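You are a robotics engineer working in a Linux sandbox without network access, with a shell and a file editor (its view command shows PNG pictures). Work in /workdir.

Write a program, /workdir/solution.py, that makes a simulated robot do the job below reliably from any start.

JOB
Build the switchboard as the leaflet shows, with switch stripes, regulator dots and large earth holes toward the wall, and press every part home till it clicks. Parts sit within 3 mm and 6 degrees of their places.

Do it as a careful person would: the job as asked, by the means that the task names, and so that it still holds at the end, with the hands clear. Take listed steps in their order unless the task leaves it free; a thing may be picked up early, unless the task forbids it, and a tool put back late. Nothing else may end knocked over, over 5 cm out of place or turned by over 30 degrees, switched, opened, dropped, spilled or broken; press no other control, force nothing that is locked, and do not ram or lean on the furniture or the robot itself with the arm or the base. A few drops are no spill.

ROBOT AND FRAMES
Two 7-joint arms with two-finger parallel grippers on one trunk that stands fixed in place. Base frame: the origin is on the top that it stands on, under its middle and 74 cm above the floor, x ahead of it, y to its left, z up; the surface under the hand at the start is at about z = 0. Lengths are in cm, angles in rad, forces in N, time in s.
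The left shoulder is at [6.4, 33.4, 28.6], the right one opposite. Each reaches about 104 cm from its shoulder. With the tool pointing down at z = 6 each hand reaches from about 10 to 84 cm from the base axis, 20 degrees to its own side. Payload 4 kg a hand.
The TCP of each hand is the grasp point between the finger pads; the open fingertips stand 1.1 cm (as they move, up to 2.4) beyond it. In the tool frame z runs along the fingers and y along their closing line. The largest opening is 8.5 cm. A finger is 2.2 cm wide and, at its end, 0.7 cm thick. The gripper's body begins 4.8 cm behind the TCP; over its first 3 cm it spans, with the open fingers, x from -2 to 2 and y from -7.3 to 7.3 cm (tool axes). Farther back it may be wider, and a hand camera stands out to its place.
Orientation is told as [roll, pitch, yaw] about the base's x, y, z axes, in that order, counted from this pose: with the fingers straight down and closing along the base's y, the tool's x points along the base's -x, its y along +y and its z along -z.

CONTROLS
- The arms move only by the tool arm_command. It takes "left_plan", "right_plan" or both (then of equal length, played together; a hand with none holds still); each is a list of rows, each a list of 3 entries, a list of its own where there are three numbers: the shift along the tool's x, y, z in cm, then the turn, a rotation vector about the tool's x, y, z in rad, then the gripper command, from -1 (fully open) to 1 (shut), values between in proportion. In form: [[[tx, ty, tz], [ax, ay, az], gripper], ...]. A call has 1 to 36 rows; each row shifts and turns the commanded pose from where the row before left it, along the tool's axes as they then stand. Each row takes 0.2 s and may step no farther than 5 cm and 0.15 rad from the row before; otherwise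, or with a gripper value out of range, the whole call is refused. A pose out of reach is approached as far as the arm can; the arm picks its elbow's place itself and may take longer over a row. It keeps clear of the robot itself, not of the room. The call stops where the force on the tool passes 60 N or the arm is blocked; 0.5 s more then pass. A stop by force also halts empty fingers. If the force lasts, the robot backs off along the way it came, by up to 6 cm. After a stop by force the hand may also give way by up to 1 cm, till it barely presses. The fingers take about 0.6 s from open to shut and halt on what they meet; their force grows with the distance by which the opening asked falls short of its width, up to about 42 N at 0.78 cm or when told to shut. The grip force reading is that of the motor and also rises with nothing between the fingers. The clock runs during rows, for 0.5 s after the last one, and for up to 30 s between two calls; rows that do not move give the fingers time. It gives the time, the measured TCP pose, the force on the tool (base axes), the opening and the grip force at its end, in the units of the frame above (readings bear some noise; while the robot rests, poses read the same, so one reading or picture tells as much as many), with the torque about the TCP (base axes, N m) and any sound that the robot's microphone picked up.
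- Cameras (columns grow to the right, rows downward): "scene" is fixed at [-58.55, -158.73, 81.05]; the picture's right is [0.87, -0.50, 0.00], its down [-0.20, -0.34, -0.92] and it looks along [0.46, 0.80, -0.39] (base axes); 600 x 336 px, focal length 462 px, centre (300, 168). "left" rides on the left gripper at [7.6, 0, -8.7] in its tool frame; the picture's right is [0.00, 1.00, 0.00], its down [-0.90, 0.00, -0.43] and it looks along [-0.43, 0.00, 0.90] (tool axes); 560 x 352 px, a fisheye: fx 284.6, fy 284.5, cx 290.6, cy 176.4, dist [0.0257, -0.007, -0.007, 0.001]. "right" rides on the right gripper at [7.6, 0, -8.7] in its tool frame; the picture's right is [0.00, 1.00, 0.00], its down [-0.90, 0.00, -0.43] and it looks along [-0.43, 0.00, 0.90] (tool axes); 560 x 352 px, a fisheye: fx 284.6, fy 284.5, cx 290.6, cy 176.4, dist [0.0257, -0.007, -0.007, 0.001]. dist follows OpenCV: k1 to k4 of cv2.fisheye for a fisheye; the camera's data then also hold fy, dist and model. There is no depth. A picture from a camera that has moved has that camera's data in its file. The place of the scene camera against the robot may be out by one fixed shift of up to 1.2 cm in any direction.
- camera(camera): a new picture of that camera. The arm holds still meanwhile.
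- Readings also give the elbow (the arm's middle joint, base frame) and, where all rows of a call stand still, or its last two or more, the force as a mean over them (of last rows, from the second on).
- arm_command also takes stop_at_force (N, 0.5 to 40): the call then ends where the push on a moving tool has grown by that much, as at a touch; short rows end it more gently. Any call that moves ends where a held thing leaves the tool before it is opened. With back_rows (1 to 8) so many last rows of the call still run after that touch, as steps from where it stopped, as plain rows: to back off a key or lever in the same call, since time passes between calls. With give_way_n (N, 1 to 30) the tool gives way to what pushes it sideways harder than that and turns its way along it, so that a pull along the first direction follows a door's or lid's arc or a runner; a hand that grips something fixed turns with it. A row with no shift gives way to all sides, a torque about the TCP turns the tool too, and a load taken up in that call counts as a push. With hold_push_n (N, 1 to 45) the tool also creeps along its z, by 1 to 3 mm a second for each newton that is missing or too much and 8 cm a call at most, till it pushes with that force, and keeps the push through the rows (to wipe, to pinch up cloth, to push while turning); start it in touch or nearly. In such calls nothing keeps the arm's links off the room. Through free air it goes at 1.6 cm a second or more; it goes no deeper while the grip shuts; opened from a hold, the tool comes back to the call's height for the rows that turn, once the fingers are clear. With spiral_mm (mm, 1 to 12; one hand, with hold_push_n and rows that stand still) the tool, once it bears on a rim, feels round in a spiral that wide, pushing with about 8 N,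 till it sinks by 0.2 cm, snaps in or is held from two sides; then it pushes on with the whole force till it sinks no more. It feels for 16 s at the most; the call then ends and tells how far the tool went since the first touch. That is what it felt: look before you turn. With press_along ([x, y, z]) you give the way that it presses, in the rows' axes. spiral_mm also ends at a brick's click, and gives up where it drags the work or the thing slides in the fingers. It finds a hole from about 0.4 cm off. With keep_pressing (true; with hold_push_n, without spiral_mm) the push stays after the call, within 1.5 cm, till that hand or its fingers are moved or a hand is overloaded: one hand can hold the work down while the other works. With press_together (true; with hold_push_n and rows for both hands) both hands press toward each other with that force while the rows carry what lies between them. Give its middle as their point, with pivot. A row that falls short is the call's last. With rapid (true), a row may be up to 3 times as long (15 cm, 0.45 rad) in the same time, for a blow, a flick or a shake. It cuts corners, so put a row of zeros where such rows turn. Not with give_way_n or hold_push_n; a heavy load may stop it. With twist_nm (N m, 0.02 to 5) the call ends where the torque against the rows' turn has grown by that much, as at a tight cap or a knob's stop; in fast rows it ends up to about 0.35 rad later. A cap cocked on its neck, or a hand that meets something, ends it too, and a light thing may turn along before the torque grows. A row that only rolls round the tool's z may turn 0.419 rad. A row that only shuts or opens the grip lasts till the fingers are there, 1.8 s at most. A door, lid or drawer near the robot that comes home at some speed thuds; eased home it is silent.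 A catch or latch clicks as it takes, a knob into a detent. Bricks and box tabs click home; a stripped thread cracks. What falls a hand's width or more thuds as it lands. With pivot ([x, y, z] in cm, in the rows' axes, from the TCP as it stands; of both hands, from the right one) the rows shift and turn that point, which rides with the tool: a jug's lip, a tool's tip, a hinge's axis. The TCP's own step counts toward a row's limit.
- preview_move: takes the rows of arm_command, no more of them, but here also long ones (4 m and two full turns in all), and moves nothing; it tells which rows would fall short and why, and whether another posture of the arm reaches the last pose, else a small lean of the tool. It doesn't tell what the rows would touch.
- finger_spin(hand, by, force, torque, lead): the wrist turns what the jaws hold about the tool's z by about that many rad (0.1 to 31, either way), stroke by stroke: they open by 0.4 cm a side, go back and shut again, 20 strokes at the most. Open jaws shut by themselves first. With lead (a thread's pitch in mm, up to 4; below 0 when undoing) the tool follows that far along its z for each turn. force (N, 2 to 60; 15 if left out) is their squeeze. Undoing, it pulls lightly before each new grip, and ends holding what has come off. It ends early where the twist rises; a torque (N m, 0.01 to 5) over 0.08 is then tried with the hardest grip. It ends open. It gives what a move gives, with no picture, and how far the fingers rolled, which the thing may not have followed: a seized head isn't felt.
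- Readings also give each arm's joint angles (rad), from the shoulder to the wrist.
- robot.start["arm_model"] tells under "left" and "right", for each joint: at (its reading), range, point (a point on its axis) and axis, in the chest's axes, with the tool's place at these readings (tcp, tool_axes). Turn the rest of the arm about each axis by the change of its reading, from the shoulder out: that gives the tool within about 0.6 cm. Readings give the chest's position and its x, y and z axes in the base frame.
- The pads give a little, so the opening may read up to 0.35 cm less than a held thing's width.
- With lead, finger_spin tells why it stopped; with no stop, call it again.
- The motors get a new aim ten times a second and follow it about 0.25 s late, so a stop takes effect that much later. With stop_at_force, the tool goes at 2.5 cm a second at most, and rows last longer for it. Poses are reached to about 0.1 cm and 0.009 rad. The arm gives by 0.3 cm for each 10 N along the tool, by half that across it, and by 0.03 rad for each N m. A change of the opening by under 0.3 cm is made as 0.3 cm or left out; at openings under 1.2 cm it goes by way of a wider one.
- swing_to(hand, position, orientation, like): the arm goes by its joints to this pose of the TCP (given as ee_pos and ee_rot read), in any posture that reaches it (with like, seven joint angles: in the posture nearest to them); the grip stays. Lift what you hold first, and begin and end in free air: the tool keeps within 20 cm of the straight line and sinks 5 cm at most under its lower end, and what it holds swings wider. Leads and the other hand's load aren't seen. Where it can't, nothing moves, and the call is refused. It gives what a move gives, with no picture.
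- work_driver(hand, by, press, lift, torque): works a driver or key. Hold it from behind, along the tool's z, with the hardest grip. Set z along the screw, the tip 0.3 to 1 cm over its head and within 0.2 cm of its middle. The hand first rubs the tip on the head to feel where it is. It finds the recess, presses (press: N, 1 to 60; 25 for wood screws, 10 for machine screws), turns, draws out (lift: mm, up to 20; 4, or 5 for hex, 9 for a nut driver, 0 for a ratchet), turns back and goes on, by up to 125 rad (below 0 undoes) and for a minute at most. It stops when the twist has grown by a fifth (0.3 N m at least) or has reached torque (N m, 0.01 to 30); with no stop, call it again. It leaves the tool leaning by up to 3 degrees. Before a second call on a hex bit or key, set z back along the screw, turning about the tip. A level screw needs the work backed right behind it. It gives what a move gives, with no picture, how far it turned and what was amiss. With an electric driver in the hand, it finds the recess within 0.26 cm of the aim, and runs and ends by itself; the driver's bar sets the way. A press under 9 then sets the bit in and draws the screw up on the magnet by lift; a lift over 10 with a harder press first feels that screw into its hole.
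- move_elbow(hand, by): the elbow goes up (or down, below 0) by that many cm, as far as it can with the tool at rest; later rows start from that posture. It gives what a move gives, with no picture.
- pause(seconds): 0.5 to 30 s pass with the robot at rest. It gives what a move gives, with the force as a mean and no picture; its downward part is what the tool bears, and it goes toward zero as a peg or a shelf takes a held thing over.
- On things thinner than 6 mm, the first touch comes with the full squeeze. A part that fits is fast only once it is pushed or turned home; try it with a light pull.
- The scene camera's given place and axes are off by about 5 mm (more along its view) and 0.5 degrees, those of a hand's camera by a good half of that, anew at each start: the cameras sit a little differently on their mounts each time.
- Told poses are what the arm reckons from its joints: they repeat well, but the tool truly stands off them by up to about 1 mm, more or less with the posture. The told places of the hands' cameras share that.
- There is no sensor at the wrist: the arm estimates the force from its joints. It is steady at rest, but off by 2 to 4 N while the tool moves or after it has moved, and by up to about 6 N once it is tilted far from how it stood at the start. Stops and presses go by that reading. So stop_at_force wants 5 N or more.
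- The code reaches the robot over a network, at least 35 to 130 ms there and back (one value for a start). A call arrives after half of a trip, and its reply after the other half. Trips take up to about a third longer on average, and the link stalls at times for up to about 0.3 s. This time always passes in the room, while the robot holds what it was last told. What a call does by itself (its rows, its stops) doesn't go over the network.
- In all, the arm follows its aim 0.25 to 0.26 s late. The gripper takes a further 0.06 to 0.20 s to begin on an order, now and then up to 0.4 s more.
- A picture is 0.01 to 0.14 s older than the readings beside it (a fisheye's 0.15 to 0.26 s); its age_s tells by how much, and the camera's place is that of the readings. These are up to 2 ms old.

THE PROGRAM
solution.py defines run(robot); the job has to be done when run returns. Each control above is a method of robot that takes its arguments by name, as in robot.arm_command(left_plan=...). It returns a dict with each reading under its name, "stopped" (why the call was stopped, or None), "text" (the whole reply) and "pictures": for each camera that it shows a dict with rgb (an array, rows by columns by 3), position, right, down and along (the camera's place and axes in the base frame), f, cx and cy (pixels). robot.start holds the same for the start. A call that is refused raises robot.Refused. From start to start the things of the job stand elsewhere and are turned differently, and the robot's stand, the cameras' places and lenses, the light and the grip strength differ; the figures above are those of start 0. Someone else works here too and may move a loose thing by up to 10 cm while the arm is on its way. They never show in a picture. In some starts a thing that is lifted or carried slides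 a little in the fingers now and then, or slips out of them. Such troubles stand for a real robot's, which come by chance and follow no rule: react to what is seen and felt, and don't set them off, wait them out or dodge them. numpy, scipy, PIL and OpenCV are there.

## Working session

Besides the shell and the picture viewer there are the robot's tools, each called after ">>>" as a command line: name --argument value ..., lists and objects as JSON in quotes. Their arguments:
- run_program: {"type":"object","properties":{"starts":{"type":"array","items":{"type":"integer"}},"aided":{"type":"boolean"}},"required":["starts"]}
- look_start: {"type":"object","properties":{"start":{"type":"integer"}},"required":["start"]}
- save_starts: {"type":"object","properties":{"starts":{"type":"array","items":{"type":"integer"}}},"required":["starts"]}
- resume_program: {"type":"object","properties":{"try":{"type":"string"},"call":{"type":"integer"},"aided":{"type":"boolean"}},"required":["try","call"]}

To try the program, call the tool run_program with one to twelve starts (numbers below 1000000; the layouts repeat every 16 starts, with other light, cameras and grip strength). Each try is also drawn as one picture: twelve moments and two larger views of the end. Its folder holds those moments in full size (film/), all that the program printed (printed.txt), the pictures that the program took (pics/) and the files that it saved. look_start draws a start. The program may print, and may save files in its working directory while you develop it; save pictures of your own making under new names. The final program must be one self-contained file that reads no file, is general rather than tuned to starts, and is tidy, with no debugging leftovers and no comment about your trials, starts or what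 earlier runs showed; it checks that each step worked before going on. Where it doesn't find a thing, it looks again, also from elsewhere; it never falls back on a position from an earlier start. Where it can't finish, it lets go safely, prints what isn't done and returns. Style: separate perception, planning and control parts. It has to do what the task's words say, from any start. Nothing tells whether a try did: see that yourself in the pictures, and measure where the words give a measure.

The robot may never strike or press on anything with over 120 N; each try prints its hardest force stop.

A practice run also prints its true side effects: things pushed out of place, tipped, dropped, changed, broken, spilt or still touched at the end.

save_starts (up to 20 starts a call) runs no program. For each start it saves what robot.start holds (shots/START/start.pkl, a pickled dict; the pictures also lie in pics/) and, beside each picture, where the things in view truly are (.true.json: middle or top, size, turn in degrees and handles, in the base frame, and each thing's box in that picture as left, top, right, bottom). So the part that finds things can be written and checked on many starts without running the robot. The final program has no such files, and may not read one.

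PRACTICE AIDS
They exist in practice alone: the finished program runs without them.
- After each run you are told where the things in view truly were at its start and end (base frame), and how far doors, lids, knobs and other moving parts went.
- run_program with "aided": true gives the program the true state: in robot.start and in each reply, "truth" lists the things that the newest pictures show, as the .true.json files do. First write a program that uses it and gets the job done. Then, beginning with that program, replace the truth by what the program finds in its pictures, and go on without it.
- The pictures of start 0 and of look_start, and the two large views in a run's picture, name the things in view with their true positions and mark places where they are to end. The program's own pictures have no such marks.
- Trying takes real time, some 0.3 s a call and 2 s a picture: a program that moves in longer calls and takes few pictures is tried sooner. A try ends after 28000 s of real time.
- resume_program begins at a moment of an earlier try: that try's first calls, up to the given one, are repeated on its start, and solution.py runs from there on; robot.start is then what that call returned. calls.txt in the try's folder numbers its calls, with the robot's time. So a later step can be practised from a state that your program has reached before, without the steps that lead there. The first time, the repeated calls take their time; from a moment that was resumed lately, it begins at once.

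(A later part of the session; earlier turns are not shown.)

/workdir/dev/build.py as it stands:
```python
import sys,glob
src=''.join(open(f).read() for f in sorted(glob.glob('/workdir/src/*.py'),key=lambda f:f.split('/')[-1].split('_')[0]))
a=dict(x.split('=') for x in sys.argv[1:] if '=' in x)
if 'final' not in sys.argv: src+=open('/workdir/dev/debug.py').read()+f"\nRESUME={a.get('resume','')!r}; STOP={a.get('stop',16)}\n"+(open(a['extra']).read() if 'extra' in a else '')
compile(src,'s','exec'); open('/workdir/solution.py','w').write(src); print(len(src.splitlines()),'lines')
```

```bash
cd /workdir; cat src/i_arm.py; cat src/j_job.py
```

```text
# ======================================================================================
# Control
# ======================================================================================

class Refusal(Trouble):
    """The robot would not begin a move."""


class Arm:
    """Moves one arm and keeps its readings. Rows count from the aim, which is the commanded pose."""

    def __init__(self, robot, side, sounds):
        self.robot, self.side, self.sounds = robot, side, sounds
        self.kinematics = Kinematics(robot.start["arm_model"][side], np.array(robot.start["chest position"]))
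        self.mount = np.eye(4)
        self.read(robot.start)
        self.aim, self.asked_opening = self.tool, WIDEST
        self.blank = self.picture(robot.start)
        self.camera = inverse(self.tool) @ self.blank.frame

    def read(self, reply):
        side = self.side
        axes = Rotation.from_euler("xyz", reply[side + "_ee_rot"]).as_matrix() @ POINTING_DOWN
        self.tool, self.joints = pose(reply[side + "_ee_pos"], axes), np.array(reply[side + "_joint angles"])
        self.opening, self.push = reply[side + "_opening"], reply[side + "_ft_force"][2]
        self.sounds += re.findall("snap|pop", str(reply.get("heard")))

    def call(self, control, goal, **arguments):
        """Runs a control that moves toward the goal; tells whether it ran to its end."""
        try:
            reply = control(**arguments)
        except self.robot.Refused as refusal:
            raise Refusal(f"the {self.side} arm refused a move: {refusal}") from refusal
        self.read(reply)
        short = any("out of reach" in key for key in reply)
        self.aim = self.tool if short or reply["stopped"] else goal
        if short and pose_gap(self.tool, goal)[0] > 0.3:
            raise Trouble(f"the {self.side} arm fell short of its aim")
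        return not reply["stopped"]

    def line(self, goal, step=4.0, **options):
        """Goes straight to the goal; tells whether nothing stopped it."""
        start, axes = self.aim, self.aim[:3, :3]
        shift, spin = goal[:3, 3] - start[:3, 3], turn_vector(axes.T @ goal[:3, :3])
        count = int(np.clip(np.ceil(max(np.linalg.norm(shift) / step, np.linalg.norm(spin) / 0.12)), 1, 36))
        command, rows = float(np.clip(1 - 2 * self.asked_opening / WIDEST, -1, 1)), []
        for _ in range(count):
            rows.append([(axes.T @ shift / count).tolist(), (spin / count).tolist(), command])
            axes = axes @ turn(spin / count)
        done = self.call(self.robot.arm_command, goal, **{self.side + "_plan": rows}, **options)
        if not done and np.linalg.norm(shift) > 0.1:
            way = unit(shift) * (unit(shift) @ (self.tool - start)[:3, 3])
            self.aim = pose(start[:3, 3] + way, goal[:3, :3] if np.linalg.norm(spin) < 0.01 else self.tool[:3, :3])
        return done

    def feel(self, goal, force, step=0.4):
        """Goes slowly to the goal; tells whether it got there without meeting this force."""
        return self.line(goal, step, stop_at_force=force)

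    def back_off(self, goal):
        """Goes straight to the goal, though the fingers report on the way that they are empty now."""
        if not self.line(goal) and not self.line(goal):
            raise Trouble(f"the {self.side} hand is caught")

    def grip(self, opening):
        if opening != self.asked_opening:
            self.asked_opening = opening
            self.line(self.aim)

    def swing(self, joints, tool=None, splits=3):
        """Goes by the joints; where the robot will not do that in one piece, in shorter ones or in a line."""
        tool = self.kinematics.forward(joints)[2] if tool is None else tool
        with warnings.catch_warnings(action="ignore"):
            angles = Rotation.from_matrix(tool[:3, :3] @ POINTING_DOWN).as_euler("xyz")
        try:
            return self.call(self.robot.swing_to, tool, hand=self.side, position=tool[:3, 3].tolist(),
                             orientation=angles.tolist(), like=joints.tolist())
        except Refusal:
            if splits == 0:
                return self.line(tool)
            return self.swing((self.joints + joints) / 2, None, splits - 1) and self.swing(joints, tool, splits - 1)

    def ease(self):
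        """Takes the aim up to where the tool is, so that it no longer pushes."""
        lag = self.tool[2, 3] - self.aim[2, 3]
        if lag > 0.15:
            self.line(shifted(self.aim, (lag - 0.08) * Z))

    def picture(self, reply):
        picture = Picture.from_reply(reply["pictures"][self.side], self.mount)
        picture.hide(finger_boxes(self.tool, self.opening), 0.12)
        return picture

    def look(self):
        self.read(self.robot.pause(seconds=0.5))
        return self.picture(self.robot.camera(camera=self.side))


# ======================================================================================
# The job
# ======================================================================================

HARDEST_PRESS = 52.0


class Job:
    def __init__(self, robot):
        self.sounds = []    # the clicks and pops since the last part was taken
        self.arms = {side: Arm(robot, side, self.sounds) for side in SIDES}
        self.overview = Picture.from_reply(robot.start["pictures"]["scene"])
        self.scene = self.planner = None
        self.load = None    # (part, grasp) while the active arm holds something

    @property
    def arm(self):
        return self.arms[self.planner.active]

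    @property
    def clicked(self):
        return self.sounds[-1:] == ["snap"]

    def build(self):
        self.find_bearings()
        for side in sorted(SIDES, key=lambda side: -apart(self.arms[side].kinematics.shoulder, self.scene.board[:3, 3])):
            self.retry(self.measure_board, side)
            self.retry(self.survey, [side], 250)
        for seat in SEATS:
            self.retry(self.fill, seat, attempts=10)

    def retry(self, step, *arguments, attempts=3):
        for attempt in range(attempts):
            try:
                return step(*arguments)
            except Trouble as trouble:
                if attempt == attempts - 1:
                    raise
                print(f"Trying again, since {trouble}.")
                self.get_clear()

    def finish(self):
        """Lets go of what is held, and takes both hands away."""
        if self.planner is not None and self.planner.active is not None:
            self.get_clear()
            for side in SIDES:
                self.park(side)

    # ---- getting about

    def follow(self, arm, goal, hand, tool=None):
        route = self.planner.route(arm.side, goal, hand, self.load is not None)
        for joints in route:
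            done = arm.swing(joints, tool if joints is route[-1] else None)
            self.check_load()
            if not done:
                raise Trouble(f"the {arm.side} arm was stopped on its way")

    def park(self, side):
        arm, goal = self.arms[side], self.planner.parked[side]
        if pose_gap(arm.tool, arm.kinematics.forward(goal)[2])[0] > 1.5:
            self.follow(arm, goal, hand_balls(arm.opening, arm.opening))

    def travel(self, station, opening=None):
        """Brings the station's arm to hover there, with the other arm out of the way."""
        self.park(next(side for side in SIDES if side != station.side))
        self.planner.active = station.side
        arm = self.arm
        if opening is not None:
            arm.grip(opening)
        hand = hand_balls(arm.opening, arm.opening)
        if self.load is not None:
            hand = np.concatenate([hand, load_balls(self.load[0].kind, self.load[1].hold)])
        distance, angle = pose_gap(arm.aim, station.hover)
        if distance < 2.5 and angle < 0.3 and np.abs(arm.joints - station.joints).max() < 0.5:
            arm.back_off(station.hover)
            self.check_load()
        else:
            self.follow(arm, station.joints, hand, station.hover)

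    def check_load(self):
        if self.load is not None and self.arm.opening < self.load[1].width - 0.6:
            part, self.load = self.load[0], None
            self.scene.note_loss(self.arm.tool[:3, 3])
            raise Trouble(f"the {part.kind.name} slipped out of the fingers")

    def get_clear(self):
        """After trouble: lifts the hand and sets down what it holds."""
        if self.planner.active is None:
            return
        arm = self.arm
        if self.load is None and arm.asked_opening < arm.opening - 0.5:
            arm.grip(arm.opening + 0.8)
        arm.back_off(shifted(arm.aim, max(0.0, 9.0 - arm.aim[2, 3]) * Z))
        if self.load is not None:
            self.deliver(self.planner.any_goal(arm.side, *self.load), None)

    # ---- looking

    def take_picture(self):
        picture = self.arm.look()
        picture.robot = np.concatenate([MAST_BALLS, *[
            arm.kinematics.balls(arm.joints, arm.opening)[:20 if arm is self.arm else None] for arm in self.arms.values()]])
        return picture

    def look_from(self, station):
        self.travel(station, WIDEST)
        picture = self.take_picture()
        self.scene.note_leaflet(picture)
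        self.scene.note(picture)
        return picture

    def find_bearings(self):
        """Finds the board, the leaflet and the wall, from higher up if the first pictures do not show them."""
        pictures = [self.overview] + [arm.blank for arm in self.arms.values()]
        for attempt in range(4):
            board, strength = find_board(pictures)
            if strength > 1.0:
                break
            for arm in self.arms.values():
                arm.line(shifted(arm.aim, (12 if attempt == 0 else 0) * Z))
                arm.line(arm.aim @ flat_pose(0, 0, 0, -1.3 * np.sign(arm.joints[6]) * arm.kinematics.signs[6]))
                pictures.append(arm.look())
        else:
            raise Trouble("the board is not to be seen")
        self.scene = Scene(find_board(pictures, facing_wall(board, pictures))[0])
        for picture in pictures:
            self.scene.note_from_afar(picture)
        for picture in pictures[1:]:
            self.scene.note_cover(picture)
        self.planner = Planner(self.scene, self.arms)

    def all_round(self, views):
        """Yields a station for each of four headings, the nearest first; views(yaw) gives those for one heading."""
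        headings = list(yaw_of(self.scene.board) + np.arange(4) * np.pi / 2)
        while headings:
            offers = [views(yaw) for yaw in headings]
            best = int(np.argmin([stations[0].cost if stations else np.inf for stations in offers]))
            headings.pop(best)
            yield from offers[best][:1]

    def round_about(self, point):
        return self.all_round(lambda yaw: self.planner.any_views(point, [yaw - 0.35, yaw, yaw + 0.35], (24, 29, 36)))

    def measure_board(self, side):
        """Looks at the empty board from all round; that gives its place and the camera's own error."""
        scene, arm, pictures = self.scene, self.arms[side], []
        for station in self.all_round(lambda yaw: self.planner.board_views(side, yaw)):
            self.travel(station, WIDEST)
            pictures.append(self.take_picture())
            arm.back_off(station.tool)
            pictures.append(self.take_picture())
            arm.back_off(station.hover)
        if len(pictures) < 4:
            raise Trouble(f"the {side} hand cannot look at the board")
        board, correction, fit = calibrate(pictures, find_board(pictures, scene.board)[0])
        if fit < 0.75:
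            raise Trouble("the board's edges are not clear")
        scene.board = scene.boards[side] = board
        arm.mount = arm.mount @ correction
        for picture in pictures:
            picture.frame = picture.frame @ correction
            scene.note_leaflet(picture)
        for picture in pictures[::2]:
            scene.note(picture)

    def survey(self, sides, least_area):
        """Looks for missing parts as long as a view shows this many square cm that are unsearched."""
        for _ in range(20):
            if not self.scene.missing():
                break
            station, area = self.planner.best_survey(sides)
            if area < least_area:
                break
            self.look_from(station)

    def look_closely(self, part, yaws):
        for station in self.planner.any_views(part.centre, yaws, (20, 26))[:1]:
            self.look_from(station)

    def hunt(self, centre, suspect=None):
        """Looks at a place from all round for missing parts in any pose, or to measure a suspect part anew."""
        scene, pictures, stations = self.scene, [], self.round_about(centre)
        while (suspect or scene.missing()) and (station := next(stations, None)):
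            pictures.append(self.look_from(station))
        if suspect in scene.parts:
            scene.parts.remove(suspect)
            scene.search_again(centre, 5)
        if len(pictures) > 1:
            scene.note_strays(pictures, centre)

    def account(self):
        """Seeks whatever is missing, first around the places where parts were lost."""
        scene = self.scene
        for loss in scene.losses[:4]:
            for centre in scene.haunts(loss):
                self.hunt(centre)
        scene.losses.clear()
        self.survey(SIDES, 10)

    def inspect(self, kind):
        """Looks again at the faces of the parts that might be of this kind."""
        scene = self.scene
        doubtful = [part for part in scene.parts if kind in part.doubts]
        for part in sorted(doubtful, key=lambda part: (scene.spare(part.kind) <= 0, part.doubts[kind])):
            if kind in scene.missing():
                self.look_closely(part, np.arctan2(*part.pose[1::-1, 2]) + np.linspace(-0.8, 0.8, 5))

    def search_everywhere(self):
        scene = self.scene
        scene.puzzles.clear()
        scene.search_again(scene.board[:3, 3], 60)
        self.survey(SIDES, 3)
        for centre in scene.haunts(scene.board[:3, 3]) + scene.chief_puzzles():
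            self.hunt(centre)

    def parts_for(self, seat):
        """The loose parts of the seat's kind, the handiest first; searches for one if none is known."""
        def known():
            return [part for part in self.scene.parts if part.kind is seat.kind]

        for search in [self.account] + [lambda: self.inspect(seat.kind), self.search_everywhere] * 2:
            if not known():
                search()
        if not known():
            raise DeadEnd(f"no {seat.kind.name} is to be found")
        return sorted(known(), key=lambda part: (not part.upright, apart(part.centre, self.arm.tool[:3, 3])))

    # ---- working

    def fill(self, seat):
        """Brings a part to the seat, by way of the table where it has to be turned or handed over."""
        for _ in range(8):
            self.account()
            move = self.approach(seat)
            self.take(move)
            if self.deliver(move.goal, seat):
                self.scene.losses.append(seat.pose(self.scene.board)[:3, 3])   # until it is known to be home
                self.retry(self.press, seat, attempts=2)
                self.scene.losses.pop()
                self.scene.seated.append(seat)
                return
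        raise Trouble(f"the {seat.kind.name} does not come to stand upright")

    def choose(self, seat, preferred):
        """The next move for the seat. Parts that lie on other things are cleared away first."""
        parts = self.parts_for(seat)
        strays = [part for part in parts if part.stray]
        for group in ([part for part in parts if part is preferred], strays, parts):
            move = self.planner.next_move(group, seat)
            if move:
                return move
        self.hunt(parts[0].centre, parts[0])
        raise Trouble(f"no hand could take a {seat.kind.name}")

    def approach(self, seat):
        """Hovers over a part for the seat, which has just been measured; gives the move for it."""
        visited = None
        for _ in range(12):
            move = self.choose(seat, visited)
            part, again, visited = move.part, move.part is visited, None
            if len(part.failed) > 1 + 2 * part.stray:
                self.hunt(part.centre, part)
            elif again and part.age > 1:
                self.look_closely(part, np.random.uniform(0, 2 * np.pi) + np.arange(3) * 2.1)
            else:
                distance, angle = pose_gap(self.arms[move.pick.side].tool, move.pick.hover)
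                self.reach(move)
                if again and distance < 2.5 and angle < 0.3:
                    return move
                self.scene.note(self.take_picture())
                visited = part
        raise Trouble(f"the {seat.kind.name} cannot be made out")

    def reach(self, move):
        try:
            self.travel(move.pick, move.grasp.opening)
        except Trouble:
            move.part.failed.append(move.pick.tool)
            raise

    def take(self, move):
        arm, part, grasp = self.arm, move.part, move.grasp
        part.failed.append(move.pick.tool)
        part.age = 99
        if not arm.feel(move.pick.tool, 10, 0.6):
            arm.back_off(move.pick.hover)
            raise Trouble(f"the fingers met something at the {part.kind.name}")
        arm.grip(0)
        if abs(arm.opening - grasp.width) > 0.45:
            arm.grip(grasp.opening)
            arm.back_off(move.pick.hover)
            raise Trouble(f"the fingers did not get the {part.kind.name}")
        self.scene.parts.remove(part)
        self.load = part, grasp
        self.sounds.clear()
        arm.back_off(move.pick.hover)
        self.check_load()

    def deliver(self, goal, seat):
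        """Carries the load to its goal and lets go of it there; tells whether that is its seat."""
        part, entries = self.load[0], 0
        for _ in range(5):
            self.travel(goal.station)
            if not self.see_load() and goal.seating:
                raise Trouble(f"the {part.kind.name} does not show between the fingers as it should")
            arm, grasp = self.arm, self.load[1]
            exact = self.planner.goal_at(arm.side, part, grasp, goal.target, goal.seating, arm.joints)
            if exact is None:
                goal = self.planner.any_goal(arm.side, part, grasp)
            elif pose_gap(exact.station.hover, arm.tool)[1] > 0.3:
                goal = exact
            elif not goal.seating:
                self.stand(exact)
                return False
            elif self.insert(exact, seat):
                return True
            elif (entries := entries + 1) == 2:
                break
        raise Trouble(f"the {part.kind.name} does not go into its place")

    def see_load(self):
        """Measures how the load sits between the fingers; tells whether it showed clearly."""
        (part, grasp), picture, tool = self.load, self.take_picture(), self.arm.tool
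        self.check_load()
        hold, fit = measure_hold(picture, tool, part.kind, grasp.meant)
        clear = fit > (0.15 if part.kind.shape.smooth else 0.4)
        if clear:
            self.load = part, replace(grasp, hold=hold)
        picture.hide([part.kind.shape.box(tool @ self.load[1].hold)], 0.4)
        if part.kind is not COVER:
            self.scene.note(picture)
        return clear

    def stand(self, goal):
        arm, (part, grasp), station = self.arm, self.load, goal.station
        self.travel(station)
        for force in (6, 9):
            arm.feel(shifted(station.tool, -0.2 * Z), force, 0.5)
            self.check_load()
            if arm.tool[2, 3] < station.tool[2, 3] + 0.6:
                break
        else:
            arm.back_off(station.hover)
            raise Trouble(f"the {part.kind.name} met something on its way down")
        arm.ease()
        self.load = None
        self.scene.parts.append(Part(part.kind, goal.target, part.doubts))
        arm.grip(grasp.opening)
        arm.back_off(station.hover)

    def insert(self, goal, seat):
        """Pushes the held part into its seat and lets go; if it does not enter, lifts it again and says so."""
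        arm, (part, grasp) = self.arm, self.load
        kind, home = part.kind, goal.target @ inverse(grasp.hold)
        tips = lowest(carried(home, hand_balls(grasp.width, grasp.width))) - self.scene.board[2, 3]
        self.travel(goal.station)
        arm.line(shifted(home, (kind.sink + 0.9) * Z))
        arm.feel(shifted(home, max(0.0, 0.1 - tips) * Z), kind.entry_force, 0.25)
        self.check_load()
        if arm.tool[2, 3] - home[2, 3] > kind.sink - kind.least_entry:
            arm.back_off(goal.station.hover)
            return False
        arm.ease()
        self.load = None
        arm.grip(grasp.width + 0.8)
        arm.back_off(shifted(goal.station.hover, 0.5 * Z))
        return True

    def press(self, seat):
        """Presses the part with the fingertips until it clicks."""
        kind = seat.kind
        station, home = self.planner.press_station(seat)
        self.travel(station, kind.press_opening)
        arm = self.arm
        arm.line(shifted(home, (kind.sink + 0.3) * Z))
        arm.feel(shifted(home, -0.7 * Z), 22, 0.25)
        for _ in range(14):
            if self.clicked or arm.push > HARDEST_PRESS or arm.tool[2, 3] > home[2, 3] + kind.sink - 0.3:
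                break
            arm.line(shifted(arm.aim, -0.3 * Z))
        arm.back_off(shifted(station.hover, 2 * Z))
        arm.grip(WIDEST)
        if not self.clicked:
            raise Trouble(f"the {kind.name} did not click home")
        self.check_seat(seat)

    def check_seat(self, seat):
        """Makes sure that a picture shows the part in its place."""
        for station in itertools.chain([None], self.round_about(seat.pose(self.scene.board)[:3, 3])):
            if station:
                self.travel(station, WIDEST)
            if shows_seated(self.take_picture(), seat.kind, seat.pose(self.scene.boards[self.arm.side])):
                return
        raise Trouble(f"the {seat.kind.name} does not show in its place")


def run(robot):
    np.random.seed(0)
    job = Job(robot)
    for step in (job.build, job.finish):
        try:
            step()
        except (Trouble, DeadEnd) as trouble:
            print(f"Stopped, since {trouble}.")
    undone = [seat.kind.name for seat in SEATS if job.scene is None or seat not in job.scene.seated]
    print("Not fitted: " + ", ".join(undone) if undone else "The switchboard is built.")
```

```bash
cd /workdir; cat dev/debug.py dev/x_drop.py dev/lib.py dev/t23.py dev/offline.sh; ls dev runs
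```

```text
# ---------------- development wrapper ----------------
import pickle, time, io, os, traceback, functools
np.set_printoptions(precision=2, suppress=True, linewidth=200)
DBG = dict(t=0.0, n=0, pic=0, truth=None, job=None)
import builtins
def _log(*a):
    with open('log.txt', 'a') as f: builtins.print(f"{DBG['t']:6.1f} #{DBG['n']}", *a, file=f)
def print(*a):
    _log('!!', *a); builtins.print(f"#{DBG['n']}", str(a[0])[:110])
def _named():
    N = {k: v for k, v in globals().items() if isinstance(v, (type, Kind)) and getattr(v, '__module__', None) == Job.__module__}
    N.update({f'seat{i}': s for i, s in enumerate(SEATS)}); return N
def dbg_dump(obj, name, robot=None):
    ids = {id(v): k for k, v in _named().items()}
    class P(pickle.Pickler):
        def persistent_id(s, o): return 'robot' if isinstance(o, Spy) else ids.get(id(o))
    with open(name, 'wb') as f: P(f).dump(obj)
def dbg_load(name, robot=None):
    N = _named(); N['robot'] = robot
    class U(pickle.Unpickler):
        def persistent_load(s, k): return N[k]
    return U(open(name, 'rb')).load()
class Spy:
    def __init__(s, r): s.r = r; s.start = r.start; s.Refused = r.Refused
    def __getattr__(s, name):
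        def f(**k):
            try: rep = getattr(s.r, name)(**k)
            except s.r.Refused as e: _log('REFUSED', name, str(e)[:100], np.array(k.get('like', []))); raise
            DBG['n'] += 1; DBG['t'] = rep.get('t', DBG['t'])
            if DBG['t'] > DBG.get('limit', 2800): _log('TIME LIMIT'); builtins.print('TIME LIMIT'); raise SystemExit
            if name == 'camera': DBG['truth'] = rep.get('truth'); DBG['raw'] = rep['pictures']
            odd = {a: str(b)[:150] for a, b in rep.items() if b is not None and not a.startswith(('left_', 'right_', 'chest', 'text', 'truth', 'pictures', 'left joints', 'right joints', 'stopped in', 'taken', 'stops so far')) and a != 't'}
            if odd and not (list(odd) == ['stopped'] and 'stop_at_force' in k and 'left the' not in odd['stopped']): _log('  ~', name, odd)
            return rep
        return f
def _things():
    T = DBG['truth']; return [] if T is None else T['things'] if isinstance(T, dict) else T
def _near(p):
    T = _things()
    if not T: return ''
    t = min(T, key=lambda t: np.linalg.norm(np.array(t['centre']) - p)); return f"| true {t['name'][:11]} d={np.array(t['centre']) - p} yaw {t['yaw']} tilt {t['tilt']}"
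def _tilt(T): return round(np.degrees(np.arctan2(T[2, 0], -T[2, 2])))
def _wrap(cls, name, after=None, before=None):
    f = getattr(cls, name) if cls else globals()[name]
    @functools.wraps(f)
    def g(*a, **k):
        if before: before(*a, **k)
        r = f(*a, **k)
        if after: after(r, *a, **k)
        return r
    setattr(cls, name, g) if cls else globals().__setitem__(name, g)
def _pic(r, job):
    DBG['pic'] += 1; a = job.arm; raw = DBG['raw'][a.side]
    dbg_dump(dict(raw=raw, mount=a.mount, tool=a.tool, opening=a.opening, robot=r.robot, truth=_things(), load=job.load, side=a.side, boards=job.scene.boards,
                  parts=job.scene.parts, seated=job.scene.seated, leaflet=job.scene.leaflet, battens=job.scene.battens), f"p{DBG['n']:04d}.pkl")
_wrap(Job, 'take_picture', _pic)
_wrap(Job, 'retry', before=lambda job, *a, **k: DBG.update(job=job))
_wrap(Job, 'get_clear', before=lambda job: dbg_dump(job, f"t{DBG['n']:04d}.pkl"))
_wrap(None, 'calibrate', lambda r, P, *a: _log('calibrate', len(P), r[0][:3, 3], round(np.degrees(yaw_of(r[0])), 2), r[1][:3, 3], np.degrees(turn_vector(r[1][:3, :3])), round(r[2], 2)))
def _inventory(r, job, *a):
    if DBG.get('inv') == DBG['pic'] or (a[1] == 10 and not any(job.scene.spare(s.kind) for s in SEATS)): return
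    DBG['inv'] = DBG['pic']
    _log('survey', len(job.scene.parts), 'parts; spare', {k.name: job.scene.spare(k) for k in SMALL_KINDS + [COVER] if job.scene.spare(k)}, 'clutter', [place(inverse(job.scene.ground), b.frame[:3, 3])[:2].round().tolist() for b in job.scene.clutter])
_wrap(Job, 'survey', _inventory)
def _fill(job, seat):
    i = SEATS.index(seat); _log(f'=== seat {i} {seat.kind.name}'); dbg_dump((job, DBG['n'], i), f"s{DBG['n']:04d}.pkl")
_wrap(Job, 'fill', before=_fill)
def _take(job, m):
    p = m.part; d = sorted(p.doubts.values()) + [0]
    _log(f"take {m.pick.side[0]} {p.kind.name} at {p.centre} up {p.pose[2,2]:.2f} tilt {_tilt(m.pick.tool)} w {m.grasp.width:.1f}/{m.grasp.opening:.1f} cost {m.cost:.0f} doubt {d[1]:.1f} ->", 'seat' if m.goal.seating else m.goal.target[:2, 3], _tilt(m.goal.station.tool), _near(p.centre))
_wrap(Job, 'take', before=_take)
def _hold(r, pic, tool, kind, hold):
    c = kind.shape.centre; _log(f"  hold fit {r[1]:.2f} d {place(r[0], c) - place(hold, c)} rot {np.degrees(turn_vector(r[0][:3,:3] @ hold[:3,:3].T)).round(1)}", _near(place(tool @ r[0], c)))
_wrap(None, 'measure_hold', _hold)
_wrap(None, 'shows_seated', lambda r, pic, kind, home: _log(f"  seated {r}", _near(place(home, kind.shape.centre))))
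_wrap(None, 'locate_stray', lambda r, P, T, kind, c: _log(f"  STRAY {kind.name} {len(P)} views at {c}:", r and (place(r[0], kind.shape.centre), 'tilt', round(np.degrees(np.arccos(r[0][2,2]))), round(r[1], 2), _near(place(r[0], kind.shape.centre)))))
def _feel(r, arm, goal, force, *a):
    if force != 10 or not r: _log(f"  feel {force} {'ok' if r else 'STOP'} left {(arm.tool - goal)[:3,3]} push {arm.push}")
_wrap(Arm, 'feel', _feel)
def _line(r, arm, goal, *a, **k):
    if arm.push > 12 and not k: _log(f"    push {arm.push} z {arm.tool[2,3]}")
_wrap(Arm, 'line', _line)
_wrap(Scene, 'lose', before=lambda s, p: _log('  lose', p.kind.name, p.centre))
_wrap(Job, 'look_from', lambda r, job, st: _log('  view', st.side[0], place(inverse(job.scene.ground), r.eye).round(), len(job.scene.parts)))
_run = run
def run(robot):
    spy = Spy(robot); t0 = time.process_time()
    try:
        if RESUME:
            job, DBG['n'], i = dbg_load(RESUME, spy); np.random.seed(1)
            try:
                for seat in SEATS[i:STOP]: job.retry(job.fill, seat, attempts=10)
            except (Trouble, DeadEnd) as e: _log('STOPPED', e)
            if STOP >= 16: job.finish()
        else:
            if STOP < 16: _wrap(Job, 'fill', before=lambda job, seat: (_ for _ in ()).throw(SystemExit) if SEATS.index(seat) >= STOP else None)
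            _run(spy)
    except SystemExit: pass
    except Exception: _log(traceback.format_exc()); builtins.print(traceback.format_exc()[-700:])
    _log('cpu', round(time.process_time() - t0))

_insert = Job.insert; DBG['limit'] = 3300; _done = set()
def _drop(job, goal, seat):
    i = SEATS.index(seat); a = job.arm; sc = job.scene
    key = int(abs(a.robot.start['left_ee_pos'][0] * 100)); rng = np.random.default_rng(key * 20 + i)
    if i in _done or rng.random() > (0.25 if i < 13 else 0.5 if i < 15 else 1): return _insert(job, goal, seat)
    _done.add(i); part, grasp = job.load; r = rng.random(); here = place(a.aim @ grasp.hold, part.kind.shape.centre)
    if i == 15: off = unit((sc.battens.frame[:3, 3] - here) * [1, 1, 0]) * rng.uniform(1, 22) + Z
    elif r < 0.25: off = np.r_[0, 0, -rng.uniform(0, 2)]
    elif r < 0.6: off = np.r_[rng.uniform(-5, 5, 2), 1]
    elif r < 0.8: off = (place(sc.board, [rng.uniform(-9, 9), rng.choice([-10.2, 10.2]), 0] if rng.random() < 0.5 else [rng.choice([-13.3, 13.3]), rng.uniform(-7, 7), 0]) - here) * [1, 1, 0]
    else:
        want = flat_pose(*(sc.battens.frame[:2, 3] + rng.uniform(-7, 7, 2)), 3.5, 0)
        G = [g for y in np.arange(12) * 0.52 if (g := job.planner.goal_at(a.side, part, grasp, want @ flat_pose(0, 0, 0, y), False, a.joints))]
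        if not G: return _insert(job, goal, seat)
        job.travel(min(G, key=lambda g: g.cost).station); off = np.r_[0, 0, -3.]
    a.line(shifted(a.aim, off)); job.load = None; a.grip(grasp.width + 0.8)
    a.line(shifted(a.aim, 3 * Z)); a.grip(WIDEST); job.take_picture()
    home = seat.pose(sc.board)
    T = [t for t in _things() if abs(t['size'][0] - (part.kind.shape.high[0] * 2)) < 0.3 and apart(t['centre'], a.tool[:3, 3]) < 20]
    T = [t for t in T if not any(np.linalg.norm(t['centre'] - p.centre) < 0.7 for p in sc.parts) and not any(np.linalg.norm(t['centre'] - place(s.pose(sc.board), s.kind.shape.centre)) < 0.4 for s in sc.seated)]
    _log('DROP', i, part.kind.name, round(r, 2), [(t['name'][:8], place(inverse(sc.ground), t['centre']).round(1).tolist(), t['tilt']) for t in T])
    sc.note_loss(a.tool[:3, 3]); dbg_dump((job, DBG['n'], i), f"d{DBG['n']:04d}.pkl")
    raise Trouble('dropped')
Job.insert = _drop
import os,pickle,json,glob,time,sys
os.chdir('/workdir')
for _f in sorted(glob.glob('src/*.py'),key=lambda f:f.split('_')[0]): exec(compile(open(_f).read(),_f,'exec'))
np.set_printoptions(precision=2,suppress=True,linewidth=170)
NAMES={'white switch module':WHITE_SWITCH,'red switch module':RED_SWITCH,'grey blank module':BLANK,'indicator module':INDICATOR,'outlet module':OUTLET,'regulator module':REGULATOR,'orange lens':LENS,'regulator grip':KNOB}
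def truth_of(s):
    T={}
    for c in ['scene','left','right']:
        for th in json.load(open(f'shots/{s}/pics/000_{c}.true.json'))['things']: T[(th['name'],tuple(th['centre']))]=th
    return list(T.values())
def true_pose(t,side=2):
    k=NAMES[t['name']]; r=k.rests[0] if t['tilt']<20 else k.shape.resting(X if side==1 else -X)
    return k,flat_pose(t['centre'][0],t['centre'][1],0,np.radians(t['yaw']))@r
def tool_of(d,c): return pose(d[c+'_ee_pos'],Rotation.from_euler('xyz',d[c+'_ee_rot']).as_matrix()@POINTING_DOWN)
def shot(run,name):
    rep=pickle.load(open(glob.glob(f'runs/{run:03d}_*')[0]+f'/{name}.pkl','rb')); return Picture.from_reply(list(rep['pictures'].values())[0]),rep
def overlay(view,shape,at,size=300,text=''):
    f=size/view.rgb.shape[0]; big=Picture(None,np.ones((size,size),np.uint8),view.frame,view.focal*f,(view.centre+.5)*f-.5)
    im=cv2.resize(np.clip(view.rgb,0,255).astype(np.uint8)[...,::-1],(size,size),interpolation=cv2.INTER_CUBIC); im=(255*(im/255.)**.75).astype(np.uint8)
    im[cv2.resize(view.usable,(size,size),interpolation=cv2.INTER_NEAREST)==0,0]=160
    if shape is not None:
        l=big.labels(shape,at); e=(l!=np.roll(l,1,0))|(l!=np.roll(l,1,1)); im[e]=im[e]*.4+np.array([0,153,153])
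    cv2.putText(im,text,(3,13),0,.42,(0,255,255)); return im
def sheet(ims,cols=6,out='v/a.png'):
    ims=list(ims)
    while len(ims)%cols: ims.append(ims[0]*0)
    cv2.imwrite(out,np.vstack([np.hstack(ims[i:i+cols]) for i in range(0,len(ims),cols)]))
def tipz(o): return 2.4-5.69+np.sqrt(32.66-(o/2-.5)**2)
_d=pickle.load(open('shots/0/start.pkl','rb')); CAM0=inverse(tool_of(_d,'left'))@Picture.from_reply(_d['pictures']['left']).frame
def own(p,o=8.5):
    p.hide(finger_boxes(p.frame@inverse(CAM0),o),.2); return p
def _named():
    N = {k: v for k, v in globals().items() if isinstance(v, (type, Kind)) and getattr(v, '__module__', None) == Job.__module__}
    N.update({f'seat{i}': s for i, s in enumerate(SEATS)}); return N
def dload(run,name):
    N=_named(); N['robot']=None
    class U(pickle.Unpickler):
        def persistent_load(s,k): return N[k]
    return U(open(rdir(run)+f'/{name}.pkl','rb')).load()
def rdir(run): return glob.glob(f'runs/{run:03d}_*')[0] if isinstance(run,int) else f'runs/{run[0]:03d}_start{run[1]}'
def dpic(run,n,mount=None):
    d=dload(run,f'p{n:04d}'); p=Picture.from_reply(d['raw'],d['mount'] if mount is None else mount); p.hide(finger_boxes(d['tool'],d['opening']),.12); p.robot=d['robot']; return p,d
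exec(open('/workdir/dev/lib.py').read())
CASES={6:523,8:487,11:403,12:606,13:524,14:418,15:498}
for s in [int(a) for a in sys.argv[1:]] or CASES:
    job,n,i=dload((17,s),f'd{CASES[s]:04d}'); sc=job.scene; kind=SEATS[i].kind; sc.losses=[]
    for p in sc.parts: p.stray=False
    P=[dpic((17,s),int(f[-8:-4]))[0] for f in sorted(glob.glob(rdir((17,s))+'/p*.pkl')) if int(f[-8:-4])>n]
    t0=time.time(); sc.note_strays(P,sc.board[:3,3]); part=sc.parts[-1]; t1=time.time(); m=job.planner.next_move([part],SEATS[i])
    print(s,part.kind.name,part.stray,f'{t1-t0:.0f}s {time.time()-t1:.0f}s',m and (m.pick.side,round(m.cost),m.grasp.width,m.grasp.opening,'tip',place(inverse(m.grasp.hold),Z*fingertip(m.grasp.width)),'down',m.pick.tool[:3,2],round(m.goal.target[2,2],1)))
cd /workdir; (timeout 550 python dev/t6.py 0 1 2 3 4 5 6 7 > /tmp/a.txt 2>&1 &  timeout 550 python dev/t6.py 8 9 10 11 12 13 14 15 > /tmp/b.txt 2>&1; wait); cat /tmp/a.txt /tmp/b.txt | python -c "
import sys,re
for l in sys.stdin:
    if '{' not in l: print(l.rstrip()); continue
    h,t=l.split('}'); w=t.split(); print(h+'}',len(w),'moves',sum(a[0]!=b[0] for a,b in zip(w,w[1:])),'switches',*[x for x in w if not re.match(r'.*(>S0|>T)',x) or re.match(r'.*\((1[3-9]\d|[2-9]\d\d)',x)])
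"
dev:
base.py
boards.pkl
boards2.pkl
build.py
conf.py
conf2.py
crop.py
crops.py
debug.py
ed.py
exp.py
holds.py
ident.py
leaflets.pkl
lg.sh
lib.py
measure_board.py
mont.py
mount0.pkl
mv.py
offline.sh
p1.py
p2.py
p3.py
p4.py
p5.py
p6.py
p7.py
pole.py
pole2.py
seehold.py
stats.npy
stats.py
t1.py
t10.py
t11.py
t2.py
t20.py
t21.py
t22.py
t23.py
t24.py
t3.py
t4.py
t5.py
t6.py
t7.py
t8.py
t9.py
t_find.py
x_drop.py

runs:
002_start1
003_start0
004_start0
005_start0
006_start0
007_start0
008_start0
009_start0
010_start0
011_start0
011_start1
012_start1
013_start1
014_start1
015_start0
015_start1
016_start0
016_start1
016_start2
016_start3
016_start4
016_start7
017_start10
017_start11
017_start12
017_start13
017_start14
017_start15
017_start5
017_start6
017_start8
017_start9
018_start16
018_start17
018_start18
018_start19
018_start20
018_start21
018_start22
018_start23
018_start24
018_start25
018_start26
018_start27
```

```bash
cd /workdir; python dev/build.py; grep -c "_drop" solution.py; wc -l solution.py
```

```text
2578 lines
0
2578 solution.py
```

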